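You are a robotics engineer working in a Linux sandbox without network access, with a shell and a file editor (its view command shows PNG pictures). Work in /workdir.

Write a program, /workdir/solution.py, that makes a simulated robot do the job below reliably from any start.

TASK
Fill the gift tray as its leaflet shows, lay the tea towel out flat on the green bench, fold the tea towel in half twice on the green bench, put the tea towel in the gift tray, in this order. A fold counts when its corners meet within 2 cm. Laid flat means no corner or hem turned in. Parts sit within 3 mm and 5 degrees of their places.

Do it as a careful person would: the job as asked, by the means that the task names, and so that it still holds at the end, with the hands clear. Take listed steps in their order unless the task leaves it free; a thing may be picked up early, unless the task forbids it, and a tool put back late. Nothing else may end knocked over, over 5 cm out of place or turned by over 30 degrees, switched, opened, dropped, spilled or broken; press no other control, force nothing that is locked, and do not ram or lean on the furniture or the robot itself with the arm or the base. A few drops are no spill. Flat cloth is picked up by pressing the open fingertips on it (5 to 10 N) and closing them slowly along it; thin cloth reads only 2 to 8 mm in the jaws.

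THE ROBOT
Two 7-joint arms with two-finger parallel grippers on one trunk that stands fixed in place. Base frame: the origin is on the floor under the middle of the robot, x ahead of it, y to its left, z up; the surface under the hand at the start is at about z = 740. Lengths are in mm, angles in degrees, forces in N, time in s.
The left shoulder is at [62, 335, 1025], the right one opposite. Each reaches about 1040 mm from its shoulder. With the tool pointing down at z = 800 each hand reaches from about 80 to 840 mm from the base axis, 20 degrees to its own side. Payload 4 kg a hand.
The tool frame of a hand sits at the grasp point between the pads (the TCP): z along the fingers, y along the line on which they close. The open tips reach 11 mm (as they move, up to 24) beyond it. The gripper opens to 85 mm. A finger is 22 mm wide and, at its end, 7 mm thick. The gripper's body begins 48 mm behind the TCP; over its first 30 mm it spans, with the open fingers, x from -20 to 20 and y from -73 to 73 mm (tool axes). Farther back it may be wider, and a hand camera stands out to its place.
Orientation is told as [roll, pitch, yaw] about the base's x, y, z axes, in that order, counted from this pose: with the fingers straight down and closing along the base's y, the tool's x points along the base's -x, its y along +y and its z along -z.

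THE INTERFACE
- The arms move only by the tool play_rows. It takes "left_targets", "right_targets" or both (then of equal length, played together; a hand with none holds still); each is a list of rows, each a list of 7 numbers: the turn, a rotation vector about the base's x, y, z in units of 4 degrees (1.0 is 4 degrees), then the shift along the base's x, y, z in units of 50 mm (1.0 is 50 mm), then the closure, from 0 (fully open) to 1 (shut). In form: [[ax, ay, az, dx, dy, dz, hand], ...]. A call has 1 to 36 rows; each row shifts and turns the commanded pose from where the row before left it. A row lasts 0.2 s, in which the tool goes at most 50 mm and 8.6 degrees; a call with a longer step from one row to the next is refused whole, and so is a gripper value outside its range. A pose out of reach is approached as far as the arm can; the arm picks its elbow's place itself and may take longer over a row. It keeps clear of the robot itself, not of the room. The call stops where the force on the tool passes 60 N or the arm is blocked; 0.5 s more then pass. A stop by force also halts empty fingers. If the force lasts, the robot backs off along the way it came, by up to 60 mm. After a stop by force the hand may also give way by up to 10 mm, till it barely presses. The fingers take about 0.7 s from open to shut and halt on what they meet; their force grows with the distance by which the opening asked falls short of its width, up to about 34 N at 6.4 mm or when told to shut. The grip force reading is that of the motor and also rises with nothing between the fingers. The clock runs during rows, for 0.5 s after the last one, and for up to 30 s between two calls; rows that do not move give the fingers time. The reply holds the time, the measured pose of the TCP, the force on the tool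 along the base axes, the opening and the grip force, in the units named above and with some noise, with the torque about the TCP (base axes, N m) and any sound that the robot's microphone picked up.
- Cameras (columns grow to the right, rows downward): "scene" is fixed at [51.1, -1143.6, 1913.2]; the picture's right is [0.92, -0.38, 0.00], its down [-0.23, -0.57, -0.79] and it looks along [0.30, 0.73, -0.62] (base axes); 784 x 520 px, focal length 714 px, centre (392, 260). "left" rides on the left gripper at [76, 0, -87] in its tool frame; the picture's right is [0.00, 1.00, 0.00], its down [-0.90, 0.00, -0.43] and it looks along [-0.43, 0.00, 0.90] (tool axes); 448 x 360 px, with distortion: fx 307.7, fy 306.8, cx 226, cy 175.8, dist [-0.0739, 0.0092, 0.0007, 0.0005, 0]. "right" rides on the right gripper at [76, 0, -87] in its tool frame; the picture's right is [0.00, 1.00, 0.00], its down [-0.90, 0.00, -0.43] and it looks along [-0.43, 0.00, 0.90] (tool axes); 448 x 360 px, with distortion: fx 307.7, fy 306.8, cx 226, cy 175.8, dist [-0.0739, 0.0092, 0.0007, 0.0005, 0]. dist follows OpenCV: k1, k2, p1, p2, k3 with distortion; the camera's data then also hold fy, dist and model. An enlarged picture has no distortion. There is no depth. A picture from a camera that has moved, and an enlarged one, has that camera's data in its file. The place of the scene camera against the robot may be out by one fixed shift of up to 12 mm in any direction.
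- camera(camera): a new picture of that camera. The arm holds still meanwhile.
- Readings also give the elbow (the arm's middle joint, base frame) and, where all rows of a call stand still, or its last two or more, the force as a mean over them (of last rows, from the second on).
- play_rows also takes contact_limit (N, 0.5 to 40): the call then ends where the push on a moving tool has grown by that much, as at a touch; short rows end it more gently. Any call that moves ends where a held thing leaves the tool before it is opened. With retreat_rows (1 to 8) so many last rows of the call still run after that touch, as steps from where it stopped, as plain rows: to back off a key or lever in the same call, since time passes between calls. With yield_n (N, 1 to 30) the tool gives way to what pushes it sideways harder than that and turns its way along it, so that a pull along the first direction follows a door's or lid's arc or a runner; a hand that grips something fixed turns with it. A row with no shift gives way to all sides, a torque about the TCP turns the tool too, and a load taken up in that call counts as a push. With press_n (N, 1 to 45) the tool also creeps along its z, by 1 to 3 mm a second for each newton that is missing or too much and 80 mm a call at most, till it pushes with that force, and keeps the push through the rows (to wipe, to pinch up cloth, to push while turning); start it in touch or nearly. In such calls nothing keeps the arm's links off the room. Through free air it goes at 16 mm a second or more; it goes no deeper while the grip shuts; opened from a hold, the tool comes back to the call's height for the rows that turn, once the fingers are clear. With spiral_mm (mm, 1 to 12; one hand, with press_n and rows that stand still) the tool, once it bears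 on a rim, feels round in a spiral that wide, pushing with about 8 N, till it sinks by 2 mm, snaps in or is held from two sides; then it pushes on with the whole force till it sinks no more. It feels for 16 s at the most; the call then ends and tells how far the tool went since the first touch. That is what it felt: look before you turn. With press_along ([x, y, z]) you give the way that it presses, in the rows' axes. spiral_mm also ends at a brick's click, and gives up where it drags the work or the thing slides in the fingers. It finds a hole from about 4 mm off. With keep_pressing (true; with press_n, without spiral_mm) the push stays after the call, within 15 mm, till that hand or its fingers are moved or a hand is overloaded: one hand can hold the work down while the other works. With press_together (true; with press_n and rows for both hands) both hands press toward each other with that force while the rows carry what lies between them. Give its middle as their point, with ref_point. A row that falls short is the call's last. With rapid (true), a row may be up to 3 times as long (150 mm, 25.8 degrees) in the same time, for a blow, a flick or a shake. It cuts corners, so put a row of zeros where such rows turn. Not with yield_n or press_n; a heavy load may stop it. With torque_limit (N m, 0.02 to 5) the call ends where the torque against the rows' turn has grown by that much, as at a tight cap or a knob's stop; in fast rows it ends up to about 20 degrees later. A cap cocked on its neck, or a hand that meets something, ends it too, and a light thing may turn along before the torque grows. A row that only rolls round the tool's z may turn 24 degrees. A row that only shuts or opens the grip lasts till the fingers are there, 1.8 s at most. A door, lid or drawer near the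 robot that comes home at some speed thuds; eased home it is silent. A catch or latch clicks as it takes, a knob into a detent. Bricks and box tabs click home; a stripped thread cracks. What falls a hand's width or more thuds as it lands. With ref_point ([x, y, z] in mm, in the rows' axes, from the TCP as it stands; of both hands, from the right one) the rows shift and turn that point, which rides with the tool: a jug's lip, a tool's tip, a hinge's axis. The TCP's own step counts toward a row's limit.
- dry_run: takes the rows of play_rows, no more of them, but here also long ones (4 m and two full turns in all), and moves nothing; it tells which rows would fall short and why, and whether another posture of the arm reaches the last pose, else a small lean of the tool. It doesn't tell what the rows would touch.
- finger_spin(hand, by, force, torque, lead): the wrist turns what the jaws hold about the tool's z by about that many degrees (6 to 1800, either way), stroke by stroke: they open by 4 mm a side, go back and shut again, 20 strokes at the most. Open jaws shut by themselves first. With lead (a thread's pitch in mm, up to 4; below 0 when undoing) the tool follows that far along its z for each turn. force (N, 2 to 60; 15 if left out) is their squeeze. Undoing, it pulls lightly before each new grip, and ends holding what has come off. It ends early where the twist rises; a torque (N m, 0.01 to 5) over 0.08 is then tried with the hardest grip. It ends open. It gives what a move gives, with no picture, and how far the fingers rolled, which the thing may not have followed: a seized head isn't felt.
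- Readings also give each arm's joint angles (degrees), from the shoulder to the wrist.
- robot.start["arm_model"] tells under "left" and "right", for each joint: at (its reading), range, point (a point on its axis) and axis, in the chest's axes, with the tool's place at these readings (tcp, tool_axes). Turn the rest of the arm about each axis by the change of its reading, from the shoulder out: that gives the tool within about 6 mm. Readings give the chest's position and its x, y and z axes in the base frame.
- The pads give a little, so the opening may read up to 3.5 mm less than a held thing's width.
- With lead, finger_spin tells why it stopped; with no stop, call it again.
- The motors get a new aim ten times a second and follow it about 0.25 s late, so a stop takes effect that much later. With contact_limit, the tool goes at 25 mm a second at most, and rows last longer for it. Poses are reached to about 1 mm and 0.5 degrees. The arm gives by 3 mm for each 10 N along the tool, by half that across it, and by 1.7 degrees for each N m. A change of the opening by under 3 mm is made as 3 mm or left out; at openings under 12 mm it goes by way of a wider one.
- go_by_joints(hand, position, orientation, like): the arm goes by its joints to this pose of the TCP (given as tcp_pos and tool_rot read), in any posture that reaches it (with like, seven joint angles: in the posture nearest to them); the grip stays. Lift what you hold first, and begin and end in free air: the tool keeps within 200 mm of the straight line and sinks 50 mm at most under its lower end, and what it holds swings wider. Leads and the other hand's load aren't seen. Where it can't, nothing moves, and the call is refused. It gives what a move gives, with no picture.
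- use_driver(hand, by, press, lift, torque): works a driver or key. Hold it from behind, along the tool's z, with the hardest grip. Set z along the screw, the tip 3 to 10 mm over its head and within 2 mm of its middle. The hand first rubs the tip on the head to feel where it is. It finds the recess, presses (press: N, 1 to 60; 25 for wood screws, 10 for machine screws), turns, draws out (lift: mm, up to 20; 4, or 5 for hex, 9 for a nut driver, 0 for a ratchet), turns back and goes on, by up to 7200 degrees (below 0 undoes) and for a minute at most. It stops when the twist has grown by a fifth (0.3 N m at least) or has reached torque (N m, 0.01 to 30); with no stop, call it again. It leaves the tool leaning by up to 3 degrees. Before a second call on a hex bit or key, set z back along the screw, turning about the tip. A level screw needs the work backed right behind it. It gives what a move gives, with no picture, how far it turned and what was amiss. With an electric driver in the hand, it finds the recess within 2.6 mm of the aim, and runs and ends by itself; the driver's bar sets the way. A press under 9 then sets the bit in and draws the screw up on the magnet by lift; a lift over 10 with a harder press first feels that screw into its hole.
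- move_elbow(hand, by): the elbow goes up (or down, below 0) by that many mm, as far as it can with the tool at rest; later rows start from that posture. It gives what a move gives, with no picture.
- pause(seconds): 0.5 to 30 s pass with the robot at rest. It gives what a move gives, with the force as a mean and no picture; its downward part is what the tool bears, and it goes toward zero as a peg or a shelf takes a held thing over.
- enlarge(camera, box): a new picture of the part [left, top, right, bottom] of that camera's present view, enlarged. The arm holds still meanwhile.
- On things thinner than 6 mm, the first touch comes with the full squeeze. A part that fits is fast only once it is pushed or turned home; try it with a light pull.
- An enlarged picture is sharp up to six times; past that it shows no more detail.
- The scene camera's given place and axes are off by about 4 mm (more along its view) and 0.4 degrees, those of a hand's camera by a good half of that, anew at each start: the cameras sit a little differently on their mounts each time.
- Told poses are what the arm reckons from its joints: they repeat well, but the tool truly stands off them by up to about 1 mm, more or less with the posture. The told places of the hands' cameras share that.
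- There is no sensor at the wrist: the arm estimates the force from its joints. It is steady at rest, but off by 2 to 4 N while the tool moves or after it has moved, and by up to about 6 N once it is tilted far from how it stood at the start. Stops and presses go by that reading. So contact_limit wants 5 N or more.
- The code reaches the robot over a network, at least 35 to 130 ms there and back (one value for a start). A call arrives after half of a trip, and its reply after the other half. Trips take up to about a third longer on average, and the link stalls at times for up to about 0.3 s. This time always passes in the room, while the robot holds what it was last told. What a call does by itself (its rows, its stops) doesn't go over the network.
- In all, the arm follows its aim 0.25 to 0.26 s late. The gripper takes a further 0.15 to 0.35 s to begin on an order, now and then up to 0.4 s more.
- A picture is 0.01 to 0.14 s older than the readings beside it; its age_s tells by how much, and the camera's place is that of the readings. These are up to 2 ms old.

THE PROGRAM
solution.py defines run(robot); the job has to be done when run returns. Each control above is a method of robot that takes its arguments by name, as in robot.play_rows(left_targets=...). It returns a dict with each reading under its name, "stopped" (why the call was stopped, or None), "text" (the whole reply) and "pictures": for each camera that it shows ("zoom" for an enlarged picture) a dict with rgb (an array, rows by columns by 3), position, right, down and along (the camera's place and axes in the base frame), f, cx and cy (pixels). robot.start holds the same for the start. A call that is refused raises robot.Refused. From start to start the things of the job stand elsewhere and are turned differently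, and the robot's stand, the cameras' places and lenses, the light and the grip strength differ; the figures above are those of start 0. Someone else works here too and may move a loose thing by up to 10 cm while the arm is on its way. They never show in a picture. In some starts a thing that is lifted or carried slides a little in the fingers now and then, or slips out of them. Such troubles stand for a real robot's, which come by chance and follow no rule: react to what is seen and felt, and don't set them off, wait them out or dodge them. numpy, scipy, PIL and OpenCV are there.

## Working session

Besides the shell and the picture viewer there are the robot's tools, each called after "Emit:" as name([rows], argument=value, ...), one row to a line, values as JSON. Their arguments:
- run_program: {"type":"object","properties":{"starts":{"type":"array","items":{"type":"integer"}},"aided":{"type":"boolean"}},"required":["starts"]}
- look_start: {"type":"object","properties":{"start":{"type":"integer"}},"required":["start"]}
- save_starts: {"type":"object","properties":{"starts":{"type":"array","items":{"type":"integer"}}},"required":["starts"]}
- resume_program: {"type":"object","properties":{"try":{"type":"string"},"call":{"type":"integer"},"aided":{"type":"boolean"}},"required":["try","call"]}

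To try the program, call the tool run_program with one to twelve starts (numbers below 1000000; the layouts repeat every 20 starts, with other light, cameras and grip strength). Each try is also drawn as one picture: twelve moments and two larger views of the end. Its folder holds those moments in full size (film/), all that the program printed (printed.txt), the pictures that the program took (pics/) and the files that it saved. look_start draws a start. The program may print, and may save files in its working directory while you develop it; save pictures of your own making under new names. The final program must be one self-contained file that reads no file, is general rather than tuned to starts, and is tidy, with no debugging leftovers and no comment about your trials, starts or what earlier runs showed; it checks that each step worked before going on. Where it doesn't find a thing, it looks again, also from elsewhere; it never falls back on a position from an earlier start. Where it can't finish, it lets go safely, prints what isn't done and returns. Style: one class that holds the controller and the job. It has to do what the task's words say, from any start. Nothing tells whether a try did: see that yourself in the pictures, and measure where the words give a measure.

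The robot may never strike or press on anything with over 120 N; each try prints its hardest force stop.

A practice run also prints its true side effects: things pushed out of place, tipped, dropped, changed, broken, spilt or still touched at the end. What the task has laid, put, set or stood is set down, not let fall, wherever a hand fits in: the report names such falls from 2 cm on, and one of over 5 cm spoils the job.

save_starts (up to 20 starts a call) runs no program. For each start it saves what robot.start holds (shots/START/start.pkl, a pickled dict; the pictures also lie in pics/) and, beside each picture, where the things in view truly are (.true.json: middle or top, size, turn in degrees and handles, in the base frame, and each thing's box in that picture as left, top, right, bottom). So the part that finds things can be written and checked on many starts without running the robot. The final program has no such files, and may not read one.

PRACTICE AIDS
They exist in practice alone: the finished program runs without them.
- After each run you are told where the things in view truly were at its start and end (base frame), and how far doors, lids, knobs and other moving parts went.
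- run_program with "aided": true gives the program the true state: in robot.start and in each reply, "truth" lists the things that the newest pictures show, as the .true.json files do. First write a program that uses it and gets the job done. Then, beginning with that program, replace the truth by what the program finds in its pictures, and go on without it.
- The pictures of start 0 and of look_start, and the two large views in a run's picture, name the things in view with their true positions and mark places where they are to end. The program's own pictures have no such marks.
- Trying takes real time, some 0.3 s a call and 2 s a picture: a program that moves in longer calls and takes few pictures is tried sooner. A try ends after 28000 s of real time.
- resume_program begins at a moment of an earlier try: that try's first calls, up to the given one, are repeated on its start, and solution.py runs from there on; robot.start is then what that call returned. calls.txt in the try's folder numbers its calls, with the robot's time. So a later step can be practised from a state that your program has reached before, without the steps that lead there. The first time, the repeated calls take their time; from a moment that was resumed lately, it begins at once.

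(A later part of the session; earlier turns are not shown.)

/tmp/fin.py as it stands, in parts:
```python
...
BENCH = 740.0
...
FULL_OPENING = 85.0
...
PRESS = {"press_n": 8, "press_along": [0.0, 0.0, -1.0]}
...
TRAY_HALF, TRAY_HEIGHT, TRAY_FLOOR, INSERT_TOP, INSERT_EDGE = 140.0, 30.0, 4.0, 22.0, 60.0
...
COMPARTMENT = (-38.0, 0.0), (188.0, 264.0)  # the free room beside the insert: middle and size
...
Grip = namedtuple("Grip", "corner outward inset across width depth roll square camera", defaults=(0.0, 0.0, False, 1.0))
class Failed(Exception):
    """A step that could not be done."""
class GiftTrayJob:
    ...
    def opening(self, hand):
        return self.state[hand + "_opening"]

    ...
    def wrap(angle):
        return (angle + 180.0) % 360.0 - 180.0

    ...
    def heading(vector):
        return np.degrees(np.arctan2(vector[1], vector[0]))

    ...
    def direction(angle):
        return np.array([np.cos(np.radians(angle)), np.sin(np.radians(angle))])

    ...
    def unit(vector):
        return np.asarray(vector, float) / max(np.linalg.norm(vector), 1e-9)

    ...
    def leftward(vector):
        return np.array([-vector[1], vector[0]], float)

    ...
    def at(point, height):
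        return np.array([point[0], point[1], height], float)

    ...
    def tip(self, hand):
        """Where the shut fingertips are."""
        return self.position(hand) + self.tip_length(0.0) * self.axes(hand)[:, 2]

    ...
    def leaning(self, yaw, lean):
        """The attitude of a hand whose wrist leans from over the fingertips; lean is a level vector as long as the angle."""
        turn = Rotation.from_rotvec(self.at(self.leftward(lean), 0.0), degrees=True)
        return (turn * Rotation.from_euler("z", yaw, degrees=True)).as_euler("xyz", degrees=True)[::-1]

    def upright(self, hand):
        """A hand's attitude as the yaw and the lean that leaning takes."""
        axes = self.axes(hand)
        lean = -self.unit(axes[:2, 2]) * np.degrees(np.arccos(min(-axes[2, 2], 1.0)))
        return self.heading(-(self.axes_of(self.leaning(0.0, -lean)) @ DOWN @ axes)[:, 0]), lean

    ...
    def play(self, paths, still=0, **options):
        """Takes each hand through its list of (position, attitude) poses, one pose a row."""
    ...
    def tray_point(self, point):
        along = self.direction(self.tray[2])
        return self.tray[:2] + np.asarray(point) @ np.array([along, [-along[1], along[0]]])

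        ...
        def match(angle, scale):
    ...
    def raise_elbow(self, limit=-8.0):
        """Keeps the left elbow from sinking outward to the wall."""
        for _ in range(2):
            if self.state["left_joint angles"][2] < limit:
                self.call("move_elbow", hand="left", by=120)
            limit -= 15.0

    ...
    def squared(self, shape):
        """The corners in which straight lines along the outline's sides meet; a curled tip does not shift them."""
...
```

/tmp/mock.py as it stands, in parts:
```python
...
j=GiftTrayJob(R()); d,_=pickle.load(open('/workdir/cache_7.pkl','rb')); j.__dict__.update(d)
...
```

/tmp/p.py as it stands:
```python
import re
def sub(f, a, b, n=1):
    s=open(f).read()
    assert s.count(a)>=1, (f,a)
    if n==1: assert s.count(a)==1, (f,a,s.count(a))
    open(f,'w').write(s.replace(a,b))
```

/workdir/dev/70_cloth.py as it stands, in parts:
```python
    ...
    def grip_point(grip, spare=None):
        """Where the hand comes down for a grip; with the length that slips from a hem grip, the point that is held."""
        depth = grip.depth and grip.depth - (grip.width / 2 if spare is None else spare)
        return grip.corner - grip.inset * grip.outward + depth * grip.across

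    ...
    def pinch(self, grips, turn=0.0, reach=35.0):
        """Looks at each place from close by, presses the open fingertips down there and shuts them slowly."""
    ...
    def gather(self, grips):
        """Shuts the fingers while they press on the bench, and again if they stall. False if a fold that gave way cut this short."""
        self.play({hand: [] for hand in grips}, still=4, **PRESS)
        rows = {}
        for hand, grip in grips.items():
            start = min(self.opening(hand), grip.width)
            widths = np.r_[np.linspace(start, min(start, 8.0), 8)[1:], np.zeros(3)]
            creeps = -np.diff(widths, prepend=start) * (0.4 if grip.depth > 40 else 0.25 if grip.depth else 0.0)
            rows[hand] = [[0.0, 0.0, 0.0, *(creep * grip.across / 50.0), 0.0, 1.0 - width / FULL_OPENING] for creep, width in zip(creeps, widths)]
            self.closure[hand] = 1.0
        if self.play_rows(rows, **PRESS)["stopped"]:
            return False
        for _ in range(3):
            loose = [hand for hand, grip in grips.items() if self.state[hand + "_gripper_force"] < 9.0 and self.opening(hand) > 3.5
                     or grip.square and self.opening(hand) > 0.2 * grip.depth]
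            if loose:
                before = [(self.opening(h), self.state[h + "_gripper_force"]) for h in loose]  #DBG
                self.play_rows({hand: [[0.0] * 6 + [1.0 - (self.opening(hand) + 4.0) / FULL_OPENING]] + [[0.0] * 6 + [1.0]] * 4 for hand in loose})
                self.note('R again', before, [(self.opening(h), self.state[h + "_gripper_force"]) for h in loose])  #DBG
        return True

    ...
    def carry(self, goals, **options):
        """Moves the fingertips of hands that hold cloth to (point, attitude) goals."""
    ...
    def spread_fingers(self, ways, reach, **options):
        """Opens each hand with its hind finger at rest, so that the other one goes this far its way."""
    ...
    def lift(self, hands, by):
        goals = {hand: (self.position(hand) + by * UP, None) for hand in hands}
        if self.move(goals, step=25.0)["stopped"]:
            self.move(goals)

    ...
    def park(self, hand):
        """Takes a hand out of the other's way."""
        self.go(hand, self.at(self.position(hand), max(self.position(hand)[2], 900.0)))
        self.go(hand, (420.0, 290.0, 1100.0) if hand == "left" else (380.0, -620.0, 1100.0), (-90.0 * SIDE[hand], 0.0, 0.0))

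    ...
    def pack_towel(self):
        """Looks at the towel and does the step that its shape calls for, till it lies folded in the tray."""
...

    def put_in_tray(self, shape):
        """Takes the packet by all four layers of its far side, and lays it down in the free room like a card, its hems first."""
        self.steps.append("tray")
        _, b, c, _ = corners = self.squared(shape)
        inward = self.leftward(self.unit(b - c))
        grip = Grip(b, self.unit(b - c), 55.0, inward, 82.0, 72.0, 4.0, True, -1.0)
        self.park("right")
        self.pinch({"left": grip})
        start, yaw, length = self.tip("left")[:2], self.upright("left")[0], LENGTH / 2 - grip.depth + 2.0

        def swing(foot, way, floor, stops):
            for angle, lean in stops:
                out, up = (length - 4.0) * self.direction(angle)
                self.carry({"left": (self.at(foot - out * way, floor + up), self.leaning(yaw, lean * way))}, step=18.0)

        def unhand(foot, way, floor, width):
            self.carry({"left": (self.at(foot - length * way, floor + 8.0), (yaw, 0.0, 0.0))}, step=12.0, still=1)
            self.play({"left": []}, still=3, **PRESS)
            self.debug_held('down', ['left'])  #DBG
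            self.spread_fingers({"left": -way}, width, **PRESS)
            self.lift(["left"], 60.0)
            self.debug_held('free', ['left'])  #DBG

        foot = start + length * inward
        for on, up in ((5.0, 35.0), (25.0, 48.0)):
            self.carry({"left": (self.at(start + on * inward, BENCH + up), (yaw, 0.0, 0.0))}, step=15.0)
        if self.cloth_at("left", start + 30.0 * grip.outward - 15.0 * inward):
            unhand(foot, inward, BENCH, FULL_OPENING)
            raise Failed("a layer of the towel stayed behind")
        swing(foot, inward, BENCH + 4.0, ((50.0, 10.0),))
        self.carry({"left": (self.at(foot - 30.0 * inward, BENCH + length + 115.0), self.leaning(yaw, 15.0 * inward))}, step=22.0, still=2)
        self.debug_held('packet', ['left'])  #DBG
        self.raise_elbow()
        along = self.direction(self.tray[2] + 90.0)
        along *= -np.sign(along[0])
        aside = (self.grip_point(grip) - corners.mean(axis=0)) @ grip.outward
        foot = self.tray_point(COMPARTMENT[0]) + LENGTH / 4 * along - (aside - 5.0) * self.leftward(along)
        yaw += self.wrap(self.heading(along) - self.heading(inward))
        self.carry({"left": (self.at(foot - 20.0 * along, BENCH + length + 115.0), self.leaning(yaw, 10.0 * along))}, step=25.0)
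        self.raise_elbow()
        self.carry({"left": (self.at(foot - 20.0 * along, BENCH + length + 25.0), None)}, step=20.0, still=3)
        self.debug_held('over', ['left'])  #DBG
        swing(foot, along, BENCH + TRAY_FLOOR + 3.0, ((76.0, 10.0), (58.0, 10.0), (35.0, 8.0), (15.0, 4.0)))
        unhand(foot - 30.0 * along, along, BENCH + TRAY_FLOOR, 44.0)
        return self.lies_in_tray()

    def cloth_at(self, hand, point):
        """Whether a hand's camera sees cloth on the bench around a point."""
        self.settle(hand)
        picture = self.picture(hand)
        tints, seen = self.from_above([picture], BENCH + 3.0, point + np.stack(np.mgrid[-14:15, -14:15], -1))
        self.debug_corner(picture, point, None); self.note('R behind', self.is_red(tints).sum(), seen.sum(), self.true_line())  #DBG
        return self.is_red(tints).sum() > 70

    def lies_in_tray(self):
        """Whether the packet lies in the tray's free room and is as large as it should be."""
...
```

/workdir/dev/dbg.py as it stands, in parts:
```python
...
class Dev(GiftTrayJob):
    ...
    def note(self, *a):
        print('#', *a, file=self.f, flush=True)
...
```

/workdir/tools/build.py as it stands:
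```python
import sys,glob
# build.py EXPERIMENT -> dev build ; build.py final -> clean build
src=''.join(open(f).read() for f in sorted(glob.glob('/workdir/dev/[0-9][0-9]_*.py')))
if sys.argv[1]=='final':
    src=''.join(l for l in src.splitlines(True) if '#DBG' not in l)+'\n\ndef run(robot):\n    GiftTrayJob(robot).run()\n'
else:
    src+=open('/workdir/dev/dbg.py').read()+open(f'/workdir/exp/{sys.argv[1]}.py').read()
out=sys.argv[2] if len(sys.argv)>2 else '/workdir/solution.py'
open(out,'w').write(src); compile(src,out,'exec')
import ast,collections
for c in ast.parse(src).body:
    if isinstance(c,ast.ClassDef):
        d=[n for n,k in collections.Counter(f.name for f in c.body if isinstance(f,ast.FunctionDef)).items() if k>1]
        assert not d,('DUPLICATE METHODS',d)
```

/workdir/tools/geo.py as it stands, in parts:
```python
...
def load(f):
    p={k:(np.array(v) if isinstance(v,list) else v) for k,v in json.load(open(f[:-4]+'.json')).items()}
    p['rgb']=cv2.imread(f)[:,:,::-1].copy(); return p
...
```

```bash
cd /workdir && grep -h "^# R again" runs/09[0-4]*/log.txt | cut -c1-150 | sort | uniq | head -50; echo; diff <(sed -n '/def put_in_tray/,/def cloth_at/p' old/70_b093.py) <(sed -n '/def put_in_tray/,/def cloth_at/p' dev/70_cloth.py); sed -n '/def tip_length/,/def raise_elbow/p' dev/*.py | head -60; grep -n "def raise_elbow" -A12 dev/[0-9]*.py
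```

```text
# R again [(10.6, 34.4)] [(4.0, 23.2)]
# R again [(11.2, 27.4)] [(8.2, 26.9)]
# R again [(12.0, 28.9)] [(5.2, 8.3)]
# R again [(12.4, 27.8)] [(12.0, 28.9)]
# R again [(12.4, 29.2)] [(12.4, 27.8)]
# R again [(13.9, 33.2)] [(13.9, 35.4)]
# R again [(13.9, 33.9)] [(13.9, 33.2)]
# R again [(13.9, 35.4)] [(13.9, 35.3)]
# R again [(3.6, 4.2)] [(2.9, 36.5)]
# R again [(3.6, 6.9)] [(2.8, 44.8)]
# R again [(3.9, 4.5)] [(3.3, 31.9)]
# R again [(4.4, 4.2)] [(3.2, 16.4)]
# R again [(4.8, 3.8)] [(3.7, 15.2)]
# R again [(4.8, 5.5)] [(3.6, 25.1)]
# R again [(4.8, 5.6)] [(3.6, 31.0)]
# R again [(5.0, 5.1)] [(4.0, 27.9)]
# R again [(5.2, 5.0)] [(3.7, 16.1)]
# R again [(5.6, 2.6)] [(2.4, 7.0)]
# R again [(5.6, 3.2)] [(1.6, 3.0)]
# R again [(6.3, 4.8)] [(3.7, 14.0)]
# R again [(6.7, 3.0)] [(3.5, 25.7)]
# R again [(6.7, 3.3)] [(2.7, 6.8)]
# R again [(6.8, 5.0)] [(4.0, 9.6)]
# R again [(6.9, 6.1)] [(2.0, 5.5)]
# R again [(7.2, 2.4)] [(2.8, 23.0)]
# R again [(7.2, 3.4)] [(3.2, 30.5)]
# R again [(7.5, 6.7)] [(2.7, 3.9)]
# R again [(7.6, 3.6)] [(5.0, 28.6)]
# R again [(7.6, 4.4), (7.2, 4.2)] [(1.6, 35.8), (4.0, 10.3)]
# R again [(7.6, 5.5)] [(1.7, 27.5)]
# R again [(7.6, 6.2)] [(4.3, 13.1)]
# R again [(7.7, 3.2)] [(1.9, 26.4)]
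# R again [(7.7, 3.7)] [(6.4, 13.3)]
# R again [(7.9, 3.9)] [(2.9, 6.2)]
# R again [(7.9, 6.5)] [(2.9, 4.9)]
# R again [(8.0, 3.7)] [(3.2, 27.0)]
# R again [(8.1, 4.1)] [(3.9, 4.5)]
# R again [(8.2, 3.6)] [(2.3, 28.4)]
# R again [(8.2, 4.6)] [(1.7, 38.6)]
# R again [(8.4, 2.9)] [(3.7, 11.0)]
# R again [(8.4, 4.1)] [(1.9, 36.2)]
# R again [(8.4, 4.5)] [(2.5, 39.7)]
# R again [(8.4, 4.8)] [(5.2, 9.8)]
# R again [(8.4, 5.6)] [(2.4, 30.5)]
# R again [(8.4, 6.0)] [(3.1, 44.8)]
# R again [(8.4, 6.3)] [(2.0, 31.8)]
# R again [(8.4, 6.9)] [(4.5, 32.3)]
# R again [(8.4, 7.0)] [(3.6, 6.9)]
# R again [(8.5, 4.5)] [(2.0, 8.1)]
# R again [(8.5, 5.8)] [(3.0, 4.8)]

44c44
<         unhand(foot - 10.0 * along, along, BENCH + TRAY_FLOOR, 56.0)
---
>         unhand(foot - 30.0 * along, along, BENCH + TRAY_FLOOR, 44.0)
    def tip_length(opening):
        """How far the fingertips reach beyond the TCP."""
        return 24.3 - 0.93 * (57.0 - np.sqrt(57.0 ** 2 - (opening / 2 - 4.7) ** 2))

    @staticmethod
    def project(picture, points):
        offset = np.asarray(points, float) - picture["position"]
        depth = np.maximum(offset @ picture["along"], 1.0)
        x, y = offset @ picture["right"] / depth, offset @ picture["down"] / depth
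        if "dist" in picture:
            k1, k2, p1, p2, k3 = picture["dist"]
            square = np.minimum(x * x + y * y, 1.5)
            gain = 1 + square * (k1 + square * (k2 + square * k3))
            x, y = (x * gain + 2 * p1 * x * y + p2 * (square + 2 * x * x),
                    y * gain + 2 * p2 * x * y + p1 * (square + 2 * y * y))
        return np.stack([picture["cx"] + picture["f"] * x, picture["cy"] + picture.get("fy", picture["f"]) * y], -1)

    def sample(self, picture, points, *layers):
        """The values of some layers of a picture where an array of points shows in it."""
        pixels = self.project(picture, points).astype(np.float32)
        return [cv2.remap(picture[layer] if isinstance(layer, str) else layer, pixels[..., 0], pixels[..., 1], cv2.INTER_LINEAR)
                for layer in layers]

    def from_above(self, pictures, height, grid=None):
        """The tints on a level plane, each from the picture that sees it most steeply, and where any does."""
        grid = self.grid if grid is None else grid
        points = np.dstack([grid, np.full(grid.shape[:2], height)])
        tints, best = np.zeros(points.shape, np.float32), np.full(grid.shape[:2], np.inf)
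        for picture in pictures:
            tint, free = self.sample(picture, points, "tint", "free")
            slant = np.linalg.norm(grid - picture["position"][:2], axis=-1) / (picture["position"][2] - height)
            better = (free > 0.99) & (slant < best)
            tints[better], best[better] = tint[better], slant[better]
        return tints, best < 1.3

    @staticmethod
    def likeness(tints, tint, spread):
        return np.exp(-((tints[..., 0] - tint[0]) ** 2 + (tints[..., 1] - tint[1]) ** 2) / spread ** 2).astype(np.float32)

    @staticmethod
    def is_green(tints):
        return (tints[..., 0] < 0.13) & (tints[..., 0] + 0.5 * tints[..., 1] < 0.13) & (np.abs(tints[..., 1] + 0.05) < 0.2)

    @staticmethod
    def is_red(tints):
        return (tints[..., 0] > 0.68) & (tints[..., 1] > -0.25)

    @staticmethod
    def disc(radius, cell=CELL):
        size = int(np.ceil(radius / cell))
        return (np.hypot(*np.mgrid[-size:size + 1, -size:size + 1]) * cell <= radius).astype(np.uint8)

    @staticmethod
    def largest(mask):
        labels, count = ndimage.label(mask)
        return labels == 1 + np.argmax(np.bincount(labels.ravel())[1:]) if count else np.zeros(mask.shape, bool)

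    def in_tray_frame(self, points):
        along = self.direction(self.tray[2])
        return (np.asarray(points)[..., :2] - self.tray[:2]) @ np.array([along, [-along[1], along[0]]]).T
dev/40_room.py:51:    def raise_elbow(self, limit=-8.0):
dev/40_room.py-52-        """Keeps the left elbow from sinking outward to the wall."""
dev/40_room.py-53-        for _ in range(2):
dev/40_room.py-54-            if self.state["left_joint angles"][2] < limit:
dev/40_room.py-55-                self.call("move_elbow", hand="left", by=120)
dev/40_room.py-56-            limit -= 15.0
dev/40_room.py-57-
dev/40_room.py-58-    def travel(self, hand, position, attitude, still=0, skip=()):
dev/40_room.py-59-        """Goes up, across and down to a pose, by way of the bench's middle where the straight way is tight."""
dev/40_room.py-60-        here, now = self.position(hand), self.attitude(hand)
dev/40_room.py-61-        turn = np.array([self.yaw_change(hand, position, attitude[0]), attitude[1] - now[1], attitude[2] - now[2]])
dev/40_room.py-62-        routes = []
dev/40_room.py-63-        for lift in (0.0, 20.0, 40.0, 70.0, 110.0):
```

```bash
cd /workdir && python3 - <<'E'
import json,glob
for f in sorted(glob.glob('shots/*/pics/*scene*.true.json'))[:24]:
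    d=json.load(open(f))
    d=d if isinstance(d,list) else d.get('things',d)
    for o in d:
        if o['name']=='gift tray' and 'centre' in o: print(f.split('/')[1],o['centre'],o['yaw'])
E
grep -h "R zone" runs/093*/log.txt; python3 tools/seq.py 093 2>&1 | cut -c1-220 | head -80
```

```text
0 [436.0, 373.0, 755.0] -92.0
1 [509.0, 356.0, 755.0] 93.0
10 [440.0, 377.0, 755.0] -84.0
11 [525.0, 311.0, 755.0] -92.0
12 [364.0, 383.0, 755.0] -92.0
13 [491.0, 321.0, 755.0] 93.0
14 [483.0, 298.0, 755.0] -88.0
15 [434.0, 314.0, 755.0] 101.0
16 [448.0, 368.0, 755.0] -90.0
17 [481.0, 423.0, 755.0] -92.0
18 [393.0, 368.0, 755.0] -92.0
19 [478.0, 324.0, 755.0] 98.0
2 [418.0, 330.0, 755.0] -91.0
3 [486.0, 416.0, 755.0] -84.0
4 [456.0, 333.0, 755.0] -87.0
5 [494.0, 339.0, 755.0] -90.0
6 [483.0, 320.0, 755.0] -85.0
7 [419.0, 304.0, 755.0] -96.0
8 [436.0, 319.0, 755.0] -93.0
9 [412.0, 346.0, 755.0] -94.0
# R zone [-424.  204.] [ 456. -135.] 686.0
# R zone [-468.  182.] [ 440. -135.] 640.0
# R zone [-372.  238.] [ 455. -105.] 694.0
# R zone [-468.  166.] [ 455. -135.] 660.0
# R zone [-468.  146.] [ 452. -135.] 652.0
# R zone [-424.  192.] [ 400. -135.] 600.0
# R zone [-468.  166.] [ 456. -135.] 702.0
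# R zone [-424.  234.] [ 455. -135.] 676.0
# R zone [-468.  150.] [ 455. -135.] 690.0
# R zone [-374.  238.] [ 456. -107.] 702.0
# R zone [-424.  218.] [ 455. -135.] 702.0
# R zone [-468.  162.] [ 452. -135.] 652.0
093_start201 
  [038 0.25 [97,243,85,238,319,71]] f-1: P[1.6] t298 P[13.2] t306 P[2.9] S457
  [044 0.61 [288,283,429,379,493,169]] f-1: way 0 near P[3.1,2.4] S346
  [049 0.89 [291,247,431,386,498,478]] f-1: way 0 near P[2.9,2.9] S386
  [054 1.0 [291,289,428,434,525,514]] fs0:
  [057 1.0 [296,294,435,428,527,518]] f0: (again) P[2.9,1.9] S257
  [070 0.51 [292,270,27,15,288,275]] fs1:
  [075 0.51 [299,282,8,11,290,291]] f1: (again) (again) (again) P[13.9,7.9]
  [088 0.26 [24,17,5,15,17,21]] fs2:
  [094 0.25 [243,216,112,54,254,184]] f-1: (again) P[5.2] t153 !towel was moved
  [098 0.19 [146,134,57,60,113,143]] f-1: real time 2155 END [098 0.19 [146,134,57,60,113,143]]
093_start202 
  [033 0.22 [105,169,101,202,251,129]] f-1: P[1.9] t321 P[3.2] S460
  [037 0.6 [285,261,421,418,514,198]] f-1: way 0 near P[2.9,0.0] !in the fingers
  [042 0.58 [283,252,422,406,504,199]] f-1: way 0 near P[10.9,2.9] S385
  [047 0.93 [295,250,433,423,521,492]] f-1: way 0 near P[2.4,2.4] S386
  [052 1.0 [282,287,427,431,512,517]] fs0:
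  [055 1.0 [294,288,436,429,522,520]] f0: P[2.4,1.9] S260
  [068 0.51 [290,277,22,19,291,277]] fs1:
  [073 0.51 [297,274,24,12,296,276]] f1: P[3.2,5.6]
  [086 0.25 [77,67,26,22,91,52]] fs2:
  [091 0.24 [74,54,24,34,77,55]] f2: P[7.7] real time 1842 END [099 0.23 [55,70,28,26,57,60]]
093_start203 
  [034 0.29 [86,118,263,218,275,242]] f-1: P[2.4] t231 (again) P[3.2] t191 P[2.4] t195 P[2.4] t273 P[12.4] S458
  [044 0.43 [252,250,393,230,241,478]] f-1: (again) P[1.6] !in the fingers
  [046 0.43 [254,183,298,253,255,415]] f-1: (again) P[2.8] t232 (again) P[2.4] t309 P[6.4] S459
  [052 0.57 [278,201,366,414,212,454]] f-1: way 0 near P[2.8,2.4] S381
  [057 0.86 [285,232,426,401,475,498]] f-1: way 0 near P[2.0,2.4] S385
  [062 0.99 [296,226,386,431,523,437]] f-1: real time 2178 END [062 0.99 [296,226,386,431,523,437]]
093_start206 
  [034 0.18 [73,198,54,196,227,99]] f-1: P[3.2] t211 P[4.0] t185 !towel was moved
  [040 0.24 [101,98,122,170,144,86]] f-1: P[6.8] !on the bench
  [043 0.19 [56,131,100,170,220,68]] f-1: P[6.4] t80 !towel was moved
  [047 0.18 [59,135,67,144,198,37]] f-1: P[13.2] !on the bench
  [050 0.18 [76,64,110,93,103,53]] f-1: P[2.8] t151 P[7.2] !on the bench
  [055 0.17 [86,110,137,141,220,73]] f-1: P[2.0] t258 (again) P[3.2] t291 P[3.2] t201 P[12.8] t289 (again) P[2.4] S395 real time 2487 END [063 0.23 [81,83,253,346,323,289]]
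093_start207 
  [032 0.21 [56,228,73,244,280,87]] f-1: P[3.2] t207 (again) P[2.9] t266 (again) P[3.5] t208 P[2.9] t166 P[2.4] t303 P[2.4] S458
  [044 0.59 [256,247,401,413,501,205]] f-1: way 0 near P[5.1,2.4] S371
  [049 1.0 [290,295,434,422,525,512]] fs0:
  [052 1.0 [293,293,432,433,528,517]] f0: P[1.9,2.9] S258
  [065 0.51 [292,273,23,12,282,283]] fs1:
  [070 0.51 [297,284,3,11,287,294]] f1: (again) P[3.5,6.4]
  [083 0.26 [35,27,12,10,32,26]] fs2:
  [088 0.26 [6,5,14,10,15,10]] f2: P[7.7] real time 2346 END [096 0.25 [29,21,17,13,16,32]]
093_start209 
  [033 0.25 [91,136,176,193,254,169]] f-1: P[2.4] t325 P[2.7] S458
  [037 0.57 [277,256,411,410,510,192]] f-1: way 0 near P[2.4,2.4] S382
  [043 0.84 [238,227,434,421,492,479]] f-1: way 0 near P[2.4,2.4] S385
  [049 0.88 [230,229,421,434,490,481]] f-1: way 0 near P[2.0,2.4] S385
  [055 0.88 [240,232,431,421,491,481]] f-1: way 0 near P[2.0,2.4] S385
  [061 0.89 [253,230,421,433,504,477]] f-1: way 0 near (again) P[2.0,2.4] S386
  [067 1.0 [277,293,429,425,524,502]] fs0:
  [071 1.0 [290,294,426,433,525,514]] f0: P[2.0,2.0] S261
  [084 0.52 [296,274,30,28,284,288]] fs1:
  [089 0.51 [297,291,25,16,289,300]] f1: (again) P[2.7,3.1]
  [102 0.26 [20,23,27,16,7,35]] fs2:
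  [107 0.21 [56,14,69,9,62,17]] f-1: real time 2136 END [107 0.21 [56,14,69,9,62,17]]
093_start211 
  [032 0.23 [80,210,96,233,290,91]] f-1: P[2.3] t233 (again) P[4.0] t197 P[3.3] t219 P[3.3] t208 P[2.3] t265 P[3.3] S459
  [044 0.5 [275,243,328,400,140,479]] f-1: way 0 near (again) P[2.0,1.7] S373
  [049 0.92 [295,296,395,360,496,462]] f-1: way 0 near P[2.0,2.3] S357
  [054 1.0 [291,297,432,428,522,519]] fs0:
  [057 0.99 [296,298,431,432,522,526]] f0: (again) P[2.0,2.3] S261
  [070 0.52 [298,282,13,13,289,291]] fs1:
  [075 0.5 [298,287,6,9,291,294]] f1: (again) P[8.2,6.3]
  [088 0.27 [28,8,20,6,23,9]] fs2:
  [093 0.25 [165,66,97,9,159,72]] f-1: real time 2289 END [093 0.25 [165,66,97,9,159,72]]
093_start212 
  [043 0.23 [88,158,159,224,281,127]] f-1: P[2.1] t313 P[2.9] S458
  [047 0.59 [287,263,417,404,503,186]] f-1: way 0 near P[3.1,0.0] !in the fingers
  [052 0.59 [283,272,421,418,513,193]] f-1: way 0 near P[2.9,2.3] S383
  [057 0.94 [293,244,431,432,523,492]] f-1: way 0 near P[0.0,2.3] !in the fingers
  [062 0.92 [289,249,430,432,518,497]] f-1: way 0 near P[2.1,2.1] S386
  [067 0.99 [295,289,432,427,525,513]] fs0:
  [070 0.99 [295,293,427,434,529,514]] f0: P[2.3,1.6] !in the fingers
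  [075 0.22 [71,57,140,214,169,174]] f-1: P[3.6] !on the bench
  [078 0.26 [86,141,52,276,192,137]] f-1: P[3.1] t242 P[2.3] t360 P[2.3] S458
  [084 0.56 [228,264,415,400,220,480]] f-1: real time 2132 END [084 0.56 [228,264,415,400,220,480]]
093_start214 
```

```bash
cd /workdir && cat > /tmp/lim.py <<'E'
import re,glob,json,numpy as np
rows={1:[],2:[]}
for f in sorted(glob.glob('runs/08[7-9]_*/log.txt')+glob.glob('runs/09*_*/log.txt')):
    last=None; seen=False
    L=open(f).read().split('\n')
    for i,l in enumerate(L):
        if l.startswith('# R view TRUE'):
            c=np.array(json.loads(l.split('TRUE ')[1].split(' ')[0]),float); d=json.loads(l.split(' d ')[1]); last=(c,d); got=set()
        m=re.match(r'# R folded\? ([12]) \[(.*?)\] gaps \[(.*?)\] ([\d.]+) (.*)',l)
        if m and last and m[1] not in got:
            got.add(m[1]); k=int(m[1]); s=[float(v) for v in m[2].split()]; g=[float(v) for v in m[3].split()]
            st=next((x for x in L[i:i+6] if 'R STATE' in x),'')
            c,d=last
            if 'folds s' in st: continue
            sd=sorted(d)
            worst=sd[1] if k==1 else sd[-1]
            rows[k].append((worst,f[5:17],s,g,m[4],m[5],st.split('folds')[1][:3] if st else ''))
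for k in rows:
    print('fold',k)
    for r in sorted(rows[k]):
        if r[0]<100: print(r[0],r[1],[int(v) for v in r[2]],[int(v) for v in r[3]],r[4],r[5],r[6])
E
python3 /tmp/lim.py
```

```text
fold 1
6 087_start151 [296, 214, 296, 210] [2, 1, 1, 3] 1.015 [0.99, 1.0, 1.0, 0.99]  1 
7 090_start145 [293, 213, 297, 212] [3, 2, 1, 3] 1.016 [0.99, 1.0, 1.0, 0.99]  1 
9 090_start160 [300, 213, 297, 212] [2, 1, 3, 3] 1.017 [1.0, 1.0, 1.0, 0.99]  1 
9 093_start211 [293, 213, 292, 212] [6, 2, 0, 2] 1.015 [1.0, 0.99, 1.0, 0.99]  1 
10 089_start7/l [300, 215, 299, 213] [3, 2, 1, 1] 1.014 [0.99, 0.99, 1.0, 0.99]  1 
11 087_start138 [296, 210, 296, 209] [1, 2, 2, 4] 1.016 [0.99, 1.0, 1.0, 0.97]  1 
11 093_start201 [299, 214, 292, 212] [4, 6, 2, 2] 1.013 [0.99, 1.0, 1.0, 0.99]  1 
11 093_start207 [296, 214, 294, 210] [7, 1, 6, 3] 1.014 [1.0, 1.0, 1.0, 0.99]  1 
12 091_start7/l [297, 216, 298, 211] [2, 1, 3, 2] 1.016 [0.98, 0.99, 0.98, 0.99]  1 
13 087_start137 [294, 214, 299, 210] [2, 2, 2, 5] 1.017 [0.99, 0.99, 1.0, 0.96]  1 
13 087_start137 [295, 213, 297, 211] [2, 3, 2, 6] 1.016 [0.99, 0.95, 1.0, 0.96]  1 
13 090_start155 [296, 215, 296, 210] [3, 0, 5, 4] 1.014 [0.99, 1.0, 1.0, 0.9]  1 
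13 093_start219 [295, 217, 299, 212] [3, 2, 2, 1] 1.015 [0.97, 0.98, 0.99, 0.98]  1 
13 094_start7/l [300, 217, 295, 213] [2, 3, 1, 1] 1.014 [0.99, 0.99, 0.99, 0.99]  1 
14 090_start148 [302, 214, 292, 212] [8, 1, 4, 2] 1.013 [1.0, 0.99, 0.99, 0.99]  1 
15 087_start141 [299, 217, 296, 206] [6, 4, 1, 8] 1.014 [1.0, 0.99, 1.0, 0.97]  1 
15 090_start144 [292, 213, 294, 213] [2, 0, 4, 3] 1.017 [0.99, 1.0, 1.0, 0.99]  1 
15 090_start152 [299, 215, 297, 212] [5, 1, 3, 2] 1.014 [0.88, 1.0, 1.0, 0.99]  1 
16 087_start136 [304, 210, 293, 213] [9, 1, 2, 2] 1.014 [0.93, 0.99, 0.99, 0.98]  1 
17 087_start139 [302, 211, 294, 210] [5, 3, 2, 8] 1.012 [0.99, 0.98, 0.99, 0.97]  1 
17 093_start218 [293, 214, 293, 211] [7, 0, 3, 4] 1.015 [0.99, 1.0, 0.99, 1.0]  1 
19 090_start150 [295, 214, 294, 210] [5, 1, 13, 17] 1.007 [1.0, 1.0, 1.0, 0.96]  -1
20 087_start139 [290, 211, 295, 212] [7, 3, 6, 5] 1.012 [1.0, 0.99, 0.99, 0.94]  1 
22 087_start147 [294, 215, 297, 211] [4, 3, 3, 3] 1.015 [0.95, 0.97, 0.99, 0.98]  1 
22 087_start147 [294, 215, 297, 212] [4, 2, 3, 3] 1.015 [0.97, 0.98, 0.98, 0.98]  1 
24 093_start202 [292, 215, 294, 212] [4, 0, 2, 2] 1.015 [0.95, 1.0, 1.0, 0.99]  1 
25 093_start209 [296, 214, 292, 214] [5, 3, 2, 2] 1.016 [0.91, 0.99, 0.96, 0.98]  1 
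26 090_start173 [300, 213, 293, 212] [6, 4, 13, 8] 1.007 [0.98, 1.0, 0.99, 0.99]  1 
26 093_start214 [291, 213, 293, 208] [6, 2, 2, 4] 1.014 [0.97, 1.0, 1.0, 0.96]  1 
29 088_start7/l [301, 217, 298, 204] [6, 3, 4, 5] 1.011 [0.99, 0.99, 0.99, 0.84]  1 
30 087_start140 [309, 213, 298, 209] [18, 2, 3, 4] 1.011 [0.98, 0.99, 0.97, 0.99]  -1
30 090_start156 [294, 206, 291, 210] [13, 1, 6, 3] 1.012 [0.97, 0.99, 0.97, 0.99]  1 
32 090_start156 [297, 214, 291, 210] [4, 1, 12, 9] 1.01 [0.99, 0.99, 0.99, 0.92]  1 
33 087_start149 [292, 217, 297, 209] [7, 2, 2, 3] 1.014 [0.95, 0.98, 0.98, 0.88]  1 
37 093_start217 [294, 214, 293, 211] [2, 2, 0, 3] 1.015 [0.99, 1.0, 1.0, 0.96]  1 
47 090_start162 [297, 228, 296, 205] [18, 4, 5, 9] 1.009 [0.98, 0.99, 0.96, 0.99]  -1
fold 2
14 090_start160 [149, 210, 149, 215] [5, 2, 3, 1] 1.022 [0.98, 0.99, 0.99, 0.99]  2 
15 087_start137 [146, 213, 149, 219] [2, 0, 4, 3] 1.022 [0.94, 0.97, 0.99, 0.99]  2 
15 093_start207 [133, 215, 148, 212] [10, 9, 1, 5] 1.023 [0.96, 0.89, 0.98, 0.99]  2 
15 094_start7/l [147, 214, 147, 222] [1, 2, 3, 2] 1.022 [1.0, 1.0, 1.0, 0.99]  2 
18 090_start144 [136, 216, 155, 211] [3, 2, 4, 5] 1.021 [0.99, 0.99, 0.99, 0.98]  2 
23 090_start173 [143, 216, 152, 211] [4, 5, 6, 3] 1.019 [0.98, 0.99, 0.99, 0.99]  2 
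25 087_start141 [161, 221, 127, 214] [9, 2, 6, 6] 1.014 [0.98, 0.79, 0.78, 1.0]  -1
25 087_start151 [147, 213, 139, 216] [7, 7, 2, 1] 1.018 [0.98, 0.99, 0.99, 0.99]  2 
26 087_start136 [155, 213, 148, 216] [7, 1, 3, 3] 1.019 [0.84, 0.76, 0.95, 0.99]  -1
27 090_start155 [146, 213, 148, 215] [18, 4, 4, 1] 1.008 [0.97, 1.0, 0.99, 0.99]  2 
30 087_start139 [157, 216, 147, 218] [8, 3, 1, 3] 1.019 [0.98, 0.98, 0.98, 1.0]  2 
30 090_start156 [153, 219, 149, 212] [4, 2, 6, 3] 1.019 [0.99, 0.98, 0.99, 0.99]  2 
31 088_start7/l [152, 214, 152, 220] [5, 7, 1, 4] 1.014 [0.98, 0.97, 0.99, 1.0]  2 
33 090_start152 [152, 215, 146, 216] [6, 5, 2, 2] 1.02 [0.96, 1.0, 1.0, 1.0]  2 
34 087_start147 [153, 217, 150, 223] [6, 6, 8, 3] 1.012 [0.94, 0.97, 0.98, 0.98]  2 
41 090_start148 [138, 209, 155, 219] [5, 12, 4, 0] 1.017 [0.98, 0.99, 1.0, 0.99]  2 
42 090_start145 [155, 211, 143, 215] [13, 2, 4, 1] 1.016 [0.97, 0.98, 0.99, 1.0]  2 
43 087_start149 [145, 218, 139, 216] [18, 11, 4, 3] 1.008 [0.97, 0.98, 0.99, 1.0]  2 
47 093_start217 [175, 165, 156, 230] [8, 4, 16, 3] 1.021 [0.82, 0.83, 0.84, 0.98]  -1
70 090_start155 [139, 208, 151, 219] [21, 5, 3, 3] 0.998 [0.41, 1.0, 0.99, 0.95]  -1
77 093_start202 [137, 216, 139, 204] [3, 15, 3, 2] 1.02 [0.83, 0.84, 0.98, 0.98]  2 
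90 087_start138 [162, 213, 146, 214] [7, 2, 5, 11] 1.014 [0.88, 0.95, 0.98, 0.8]  2 
```

```bash
cd /workdir && for s in 207 202; do grep -A22 "^# R packet" runs/093_start$s/log.txt | grep -v saved | cut -c1-150; echo; done; cat dev/40_room.py | sed -n 1,58p
```

```text
# R packet 440 [6.1] [[405, 25, 1001]] TRUE [[378,77,852],[404,61,838],[392,64,841],[384,82,844]] open 0.07 top 1040 d [34,20,11,13,22,30]
[441 t710]  L p[332.1 376.0 1026.5] a[84 0 -10] F[1.6 -1.5 -3.4] o6.1 g16.8 j3=32 j7=99 ey=375 
[442 t712]  L p[332.6 376.2 936.3] a[84 0 -10] F[1.2 -0.5 -0.3] o6.1 g16.9 j3=38 j7=109 ey=345 
# R over 443 [6.1] [[337, 376, 913]] TRUE [[316,429,763],[346,407,749],[335,414,751],[328,434,755]] open 0.07 top 952 d [40,22,15,13,27,33]
[444 t714]  L p[347.2 373.7 908.9] a[84 0 -10] F[-1.5 -0.1 -2.1] o6.1 g16.4 j3=39 j7=119 ey=325 
[445 t715]  L p[387.8 369.6 892.1] a[84 0 -10] F[0.8 -1.6 -2.4] o6.1 g16.5 j3=36 j7=126 ey=305 
[446 t716]  L p[429.9 364.8 853.2] a[84 0 -8] F[-1.3 -1.2 -2.0] o6.1 g16.9 j3=33 j7=132 ey=283 
[447 t718]  L p[451.7 362.8 807.7] a[84 0 -4] F[-1.1 0.9 -0.4] o6.1 g16.8 j3=28 j7=133 ey=277 
[448 t719]  L p[473.2 361.6 776.6] a[84 0 0] F[-0.4 0.4 -0.9] o6.1 g16.5 j3=27 j7=130 ey=270 
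[449 t720] {'press_n': 8, 'press_along': [0.0, 0.0, -1.0]} L p[473.9 361.4 772.3] a[84 0 0] F[-1.2 1.2 8.7] o6.1 g16.7 j3=27 j7=131 ey=271 
# R down 450 [6.1] [[474, 361, 748]] TRUE [[322,422,747],[351,412,745],[339,419,747],[330,438,747]] open 0.22 top 789 d [31,21,18,14,17,33]
[451 t723] {'press_n': 8, 'press_along': [0.0, 0.0, -1.0]} L p[498.3 359.0 766.9] a[84 0 0] F[-1.9 0.2 10.8] o57.6 g3.8 j3=27 j7=128 ey=265 
[452 t724]  L p[497.8 358.9 820.7] a[84 0 0] F[1.3 -1.3 -1.6] o56.0 g0.1 j3=30 j7=124 ey=265 
# R free 453 [56.0] [[498, 359, 797]] TRUE [[321,421,747],[348,412,745],[337,418,747],[328,437,747]] open 0.25 top 772 d [29,21,17,13,16,32]
[454 t726]  L p[421.8 332.6 1000.4] a[90 0 0] F[-0.1 0.5 -2.5] o85.1 g0.0 j3=40 j7=100 ey=288 
# R view TRUE [[321,421,747],[348,412,745],[337,418,747],[328,437,747]] open 0.25 top 772 d [29,21,17,13,16,32]
# R in tray 1.0 1.09 [[-83.0, -102.0], [-83.0, 84.0], [62.0, 112.0], [77.0, -122.0]]
# R END TRUE [[321,421,747],[348,412,745],[337,418,747],[328,437,747]] open 0.25 top 772 d [29,21,17,13,16,32]
# real time 2346

# R packet 409 [7.2] [[389, 140, 1002]] TRUE [[411,156,818],[342,127,844],[299,142,879],[394,162,840]] open 0.08 top 1045 d [79,105,28,57,128,63]
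[410 t568]  L p[328.2 390.5 1024.9] a[89 0 -10] F[0.0 -1.3 0.2] o7.2 g25.7 j3=20 j7=101 ey=348 
[411 t570]  L p[328.2 391.3 936.1] a[89 0 -10] F[0.1 -0.8 0.8] o7.2 g25.7 j3=24 j7=108 ey=339 
# R over 412 [7.2] [[332, 391, 912]] TRUE [[347,413,748],[291,367,754],[250,358,794],[328,421,753]] open 0.07 top 957 d [73,108,21,58,121,65]
[413 t571]  L p[343.2 391.0 908.9] a[89 0 -10] F[0.3 -0.6 1.1] o7.2 g26.1 j3=25 j7=113 ey=333 
[414 t572]  L p[385.1 389.3 892.3] a[89 0 -10] F[0.1 -2.0 -0.7] o7.2 g25.6 j3=23 j7=118 ey=327 
[415 t574]  L p[425.7 389.5 853.0] a[89 0 -8] F[0.8 -1.0 0.6] o7.2 g25.7 j3=21 j7=122 ey=319 
[416 t575]  L p[448.8 388.9 808.4] a[89 0 -4] F[0.1 0.8 1.5] o7.2 g25.5 j3=19 j7=122 ey=320 
[417 t576]  L p[470.7 388.7 779.9] a[89 0 0] F[-0.3 -0.3 10.3] o8.0 g27.5 j3=20 j7=121 ey=308 
[418 t578] {'press_n': 8, 'press_along': [0.0, 0.0, -1.0]} L p[470.5 388.6 780.3] a[89 0 0] F[-0.1 -0.9 8.7] o7.7 g26.8 j3=20 j7=121 ey=309 
# R down 419 [7.7] [[471, 389, 756]] TRUE [[342,407,745],[309,362,752],[329,350,762],[319,421,756]] open 0.2 top 802 d [56,72,29,25,61,60]
[420 t585] {'press_n': 8, 'press_along': [0.0, 0.0, -1.0]} L p[492.9 388.1 767.7] a[89 0 0] F[-2.8 -0.7 9.9] o56.8 g3.1 j3=20 j7=119 ey=307 
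[421 t586]  L p[493.3 387.3 823.9] a[89 0 0] F[-0.1 -0.7 -0.5] o55.7 g0.0 j3=22 j7=116 ey=305 
# R free 422 [55.7] [[493, 387, 800]] TRUE [[342,407,745],[310,363,752],[333,353,760],[320,422,755]] open 0.23 top 775 d [55,70,28,26,57,60]
[423 t588]  L p[420.7 356.0 1000.0] a[90 0 0] F[0.4 -0.9 0.8] o85.1 g0.1 j3=28 j7=101 ey=309 
# R view TRUE [[342,407,745],[310,363,752],[333,353,760],[320,422,755]] open 0.23 top 775 d [55,70,28,26,57,60]
# R in tray 1.0 1.04 [[-63.0, -93.0], [-46.0, 101.0], [79.0, 106.0], [76.0, -121.0]]
# R END TRUE [[342,407,745],[310,363,752],[333,353,760],[320,422,755]] open 0.23 top 775 d [55,70,28,26,57,60]
# real time 1842


    # ------------------------------------------------------------------ keeping clear

    def outline(self, opening):
        """Points on the outside of a hand, its wrist and the part that it carries, in the tool frame."""
        half, tip = opening / 2, self.tip_length(opening)
        points = [[x, side * y, z] for side in (-1, 1) for x, y, z in (
            (11, half, tip), (-11, half, tip), (11, half + 8, tip), (-11, half + 8, tip), (0, half + 14, tip - 6),
            (17, half + 33, tip - 42), (-17, half + 33, tip - 42), (17, 70, -62), (-17, 70, -62), (0, 75, -90),
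            (20, 12, -48), (-20, 12, -48), (-56, 20, -82), (-56, 20, -120), (68, 16, -94), (93, 16, -82),
            (101, 16, -103), (83, 48, -140))]
        for back, radius in ((105, 40), (200, 40), (310, 52)):
            points += [[*(radius * self.direction(angle)), -back] for angle in range(0, 360, 45)]
        return np.vstack([points, self.load])

    def obstacles(self, near, skip=(), towel=True):
        """What stands around a place, as columns (x, y, top)."""
        heights = np.maximum(self.heights, BENCH + self.heap) if towel else self.heights.copy()
        for name, top in self.places.items():
            if name not in skip:
                inside = np.linalg.norm(self.grid - top[:2], axis=-1) < PARTS[name].radius + 2
                heights[inside] = np.maximum(heights[inside], top[2])
        grid, heights = self.grid[::2, ::2], ndimage.maximum_filter(heights, 2)[::2, ::2]
        keep = (heights > BENCH + 1) & (np.linalg.norm(grid - near[:2], axis=-1) < 230)
        return np.vstack([np.column_stack([grid[keep], heights[keep]]), [near[0], near[1], 0.0]]).astype(np.float32)

    def clearance(self, columns, position, attitude, opening):
        points = (position + self.outline(opening) @ self.axes_of(attitude).T).astype(np.float32)
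        gaps = points[:, None] - columns[columns[:, 2] > points[:, 2].min() - 40]
        gaps[..., 2] = np.maximum(gaps[..., 2], 0.0)
        return float(np.sqrt((gaps ** 2).sum(axis=-1).min(initial=1600.0)))

    def best_attitude(self, hand, point, reach, opening, tilts, skip=(), prefer=90.0):
        """The (merit, attitude) that leaves most room when the spot at reach along the fingers is at the point."""
        columns, options = self.obstacles(point, skip), [(-np.inf, None)]
        for tilt in tilts:
            for yaw in range(0, 360, 10):
                attitude = np.array([yaw, tilt, 0.0])
                position = point - reach * self.axes_of(attitude)[:, 2]
                if self.reaches(hand, position, attitude) and self.reaches(hand, position + 100 * UP, attitude):
                    room = min(self.clearance(columns, position, attitude, opening), 14.0)
                    options.append((room - 0.02 * abs(self.wrap(yaw - prefer)) - 0.2 * abs(tilt), attitude))
        return max(options, key=lambda option: option[0])

    def rise(self, height=930.0):
        """Lifts whichever hands are lower than this, straight up."""
        low = {hand: (self.at(self.position(hand), height), None) for hand in HANDS if self.position(hand)[2] < height - 5}
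        if low:
            self.move(low)

    def raise_elbow(self, limit=-8.0):
        """Keeps the left elbow from sinking outward to the wall."""
        for _ in range(2):
            if self.state["left_joint angles"][2] < limit:
                self.call("move_elbow", hand="left", by=120)
            limit -= 15.0

    def travel(self, hand, position, attitude, still=0, skip=()):
```

```bash
cd /workdir && cp dev/70_cloth.py old/70_r094.py && python3 - <<'E'
exec(open('/tmp/p.py').read())
f='dev/70_cloth.py'
sub(f,'''        for _ in range(3):
            loose = [hand for hand, grip in grips.items() if self.state[hand + "_gripper_force"] < 9.0 and self.opening(hand) > 3.5
                     or grip.square and self.opening(hand) > 0.2 * grip.depth]
''','''        for slack in (4.0, 7.0, 11.0):
            loose = [hand for hand, grip in grips.items() if self.state[hand + "_gripper_force"] < 9.0 and self.opening(hand) > 3.5
                     or grip.square and self.opening(hand) > 4.0 + 0.1 * grip.depth]
''')
sub(f,"(self.opening(hand) + 4.0) / FULL_OPENING]] + [[0.0] * 6 + [1.0]] * 4","(self.opening(hand) + slack) / FULL_OPENING]] + [[0.0] * 6 + [1.0]] * 4")
s=open(f).read()
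a=s.index('    def put_in_tray'); b=s.index('    def cloth_at')
new='''    def put_in_tray(self, shape):
        """Takes the packet by all four layers of its far side, draws it in over the tray's near rim and lays it down."""
        self.steps.append("tray")
        _, b, c, _ = corners = self.squared(shape)
        inward = self.leftward(self.unit(b - c))
        grip = Grip(b, self.unit(b - c), 55.0, inward, 82.0, 72.0, 4.0, True, -1.0)
        self.park("right")
        self.pinch({"left": grip})
        start, yaw = self.tip("left")[:2], self.upright("left")[0]
        self.follow(start, inward, yaw, BENCH, ((5.0, 35.0, 0.0), (25.0, 48.0, 0.0)))
        if self.cloth_at("left", start + 30.0 * grip.outward - 15.0 * inward):
            self.follow(start, inward, yaw, BENCH, ((0.0, 8.0, 0.0),))
            self.release_packet(-inward, FULL_OPENING)
            raise Failed("a layer of the towel stayed behind")
        self.follow(start, inward, yaw, BENCH, ((55.0, 114.0, 10.0), (117.0, 262.0, 10.0)))
        self.debug_held('packet', ['left'])  #DBG
        self.raise_elbow()
        along = self.direction(self.tray[2] + 90.0)
        along *= -np.sign(along[0])
        aside = (self.grip_point(grip) - corners.mean(axis=0)) @ grip.outward
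        middle = self.tray_point(COMPARTMENT[0]) - (aside - 5.0) * self.leftward(along)
        yaw += self.wrap(self.heading(along) - self.heading(inward))
        out, floor = min(175.0, middle[0] - 230.0), BENCH + TRAY_FLOOR
        self.follow(middle, along, yaw, floor, ((out, 255.0, -6.0),))
        self.raise_elbow()
        self.follow(middle, along, yaw, floor, ((out, 182.0, -6.0),))
        self.debug_held('over', ['left'])  #DBG
        self.follow(middle, along, yaw, floor, ((105.0, 150.0, 0.0), (55.0, 128.0, 8.0), (0.0, 88.0, 10.0), (-38.0, 42.0, 6.0), (-66.0, 8.0, 0.0)))
        self.release_packet(-along, 44.0)
        return self.lies_in_tray()

    def follow(self, origin, way, yaw, floor, stops):
        """Carries the packet through stops in an upright plane; a stop is (how far this way, how high, the lean)."""
        for on, up, lean in stops:
            self.carry({"left": (self.at(origin + on * way, floor + up), self.leaning(yaw, lean * way))}, step=12.0 + 0.05 * up)

    def release_packet(self, way, width):
        """Holds the packet down with one finger while the other one lets its side unfold."""
        self.play({"left": []}, still=4, **PRESS)
        self.debug_held('down', ['left'])  #DBG
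        self.spread_fingers({"left": way}, width, **PRESS)
        self.lift(["left"], 60.0)
        self.debug_held('free', ['left'])  #DBG

'''
open(f,'w').write(s[:a]+new+s[b:])
E
cat > exp/m13.py <<'E'
def experiment(j):
    j.quick('7'); j.steps+=['diagonal','hem']; j.plan_bench=lambda: None
    class Stop(Exception): pass
    real=j.view_towel
    def view():
        if time.time()-j.t0>800 or j.steps.count('tray')>1 or j.steps.count('diagonal')>1 or j.steps.count('hem')>1:
            real(); raise Stop()
        return real()
    j.view_towel=view
    real_diag=j.take_diagonal
    def diag(*a): raise Stop()
    j.take_diagonal=diag
    held=j.debug_held
    def dh(what,hands):
        j.shots=2 if j.steps[-1]=='tray' else 0
        held(what,hands)
    j.debug_held=dh
    try: j.pack_towel()
    except Stop: pass
    j.note('R END',j.true_line())
E
python3 tools/build.py final /tmp/fin.py && python3 tools/check.py /tmp/fin.py | grep -v 'unused local'; cat /tmp/mock.py | head -70; python3 tools/build.py m13
```

```text
undefined attrs set()
unused methods set()
unused attrs set()
unused globals set()
import sys,pickle,numpy as np
sys.path.insert(0,'/tmp'); import fin
from fin import *
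np.set_printoptions(precision=0,suppress=True)
class R:
    class Refused(Exception): pass
    def __init__(s):
        s.s={'t':0,'stopped':None}
        for h,y,yaw in(('left',125,-90),('right',-255,90)):
            s.s.update({h+'_tcp_pos':[450,y,1120],h+'_tool_rot':[0,8,yaw],h+'_opening':85,h+'_gripper_force':0,h+'_joint angles':[0,0,0,0,0,0,-90]})
        s.start=dict(s.s)
    def play_rows(s,**k):
        for h in HANDS:
            for r in k.get(h+'_targets',[]):
                assert np.linalg.norm(r[3:6])<=1.001 and np.linalg.norm(r[:3])*4<=8.61,r
                s.s[h+'_tcp_pos']=list(np.array(s.s[h+'_tcp_pos'])+50*np.array(r[3:6]))
                s.s[h+'_tool_rot']=list((Rotation.from_rotvec(4*np.array(r[:3]),degrees=True)*Rotation.from_euler('xyz',s.s[h+'_tool_rot'],degrees=True)).as_euler('xyz',degrees=True))
                s.s[h+'_opening']=max(85*(1-r[6]),7); s.s[h+'_gripper_force']=25*(r[6]==1)
                if h=='left':
                    p=np.array(s.s[h+'_tcp_pos']); s.s[h+'_joint angles']=[0,0,0,0,0,0,-j.free_yaw(h,p,s.s[h+'_tool_rot'][2])]
        if 'left_targets' in k:
            j.state=dict(s.s); print(len(k['left_targets']),j.tip('left'),j.attitude('left'),round(s.s['left_opening']),j.reaches('left',j.position('left'),j.attitude('left')),(j.in_tray_frame(j.tip('left')[:2])-COMPARTMENT[0]))
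        return dict(s.s)
    def move_elbow(s,**k): return dict(s.s)
j=GiftTrayJob(R()); d,_=pickle.load(open('/workdir/cache_7.pkl','rb')); j.__dict__.update(d)
c=np.array([[356,98.],[574,107],[578,-40],[360,-50]])
j.squared=lambda s:c; j.find_corner=lambda h,g,r:g; j.cloth_at=lambda h,p:False; j.lies_in_tray=lambda:True
print(j.tray); print(j.put_in_tray(None))
sh=Shape(None,None,None,c,np.array([0,1.]),np.array([1.,0]))
print('----'); j.smooth_second(sh); print(j.tip('right'),j.attitude('right'))
c=np.array([[356,98.],[574,107],[578,-190],[360,-200]]); print('----'); j.smooth_first(sh); print(j.tip('right'),j.attitude('right'))
```

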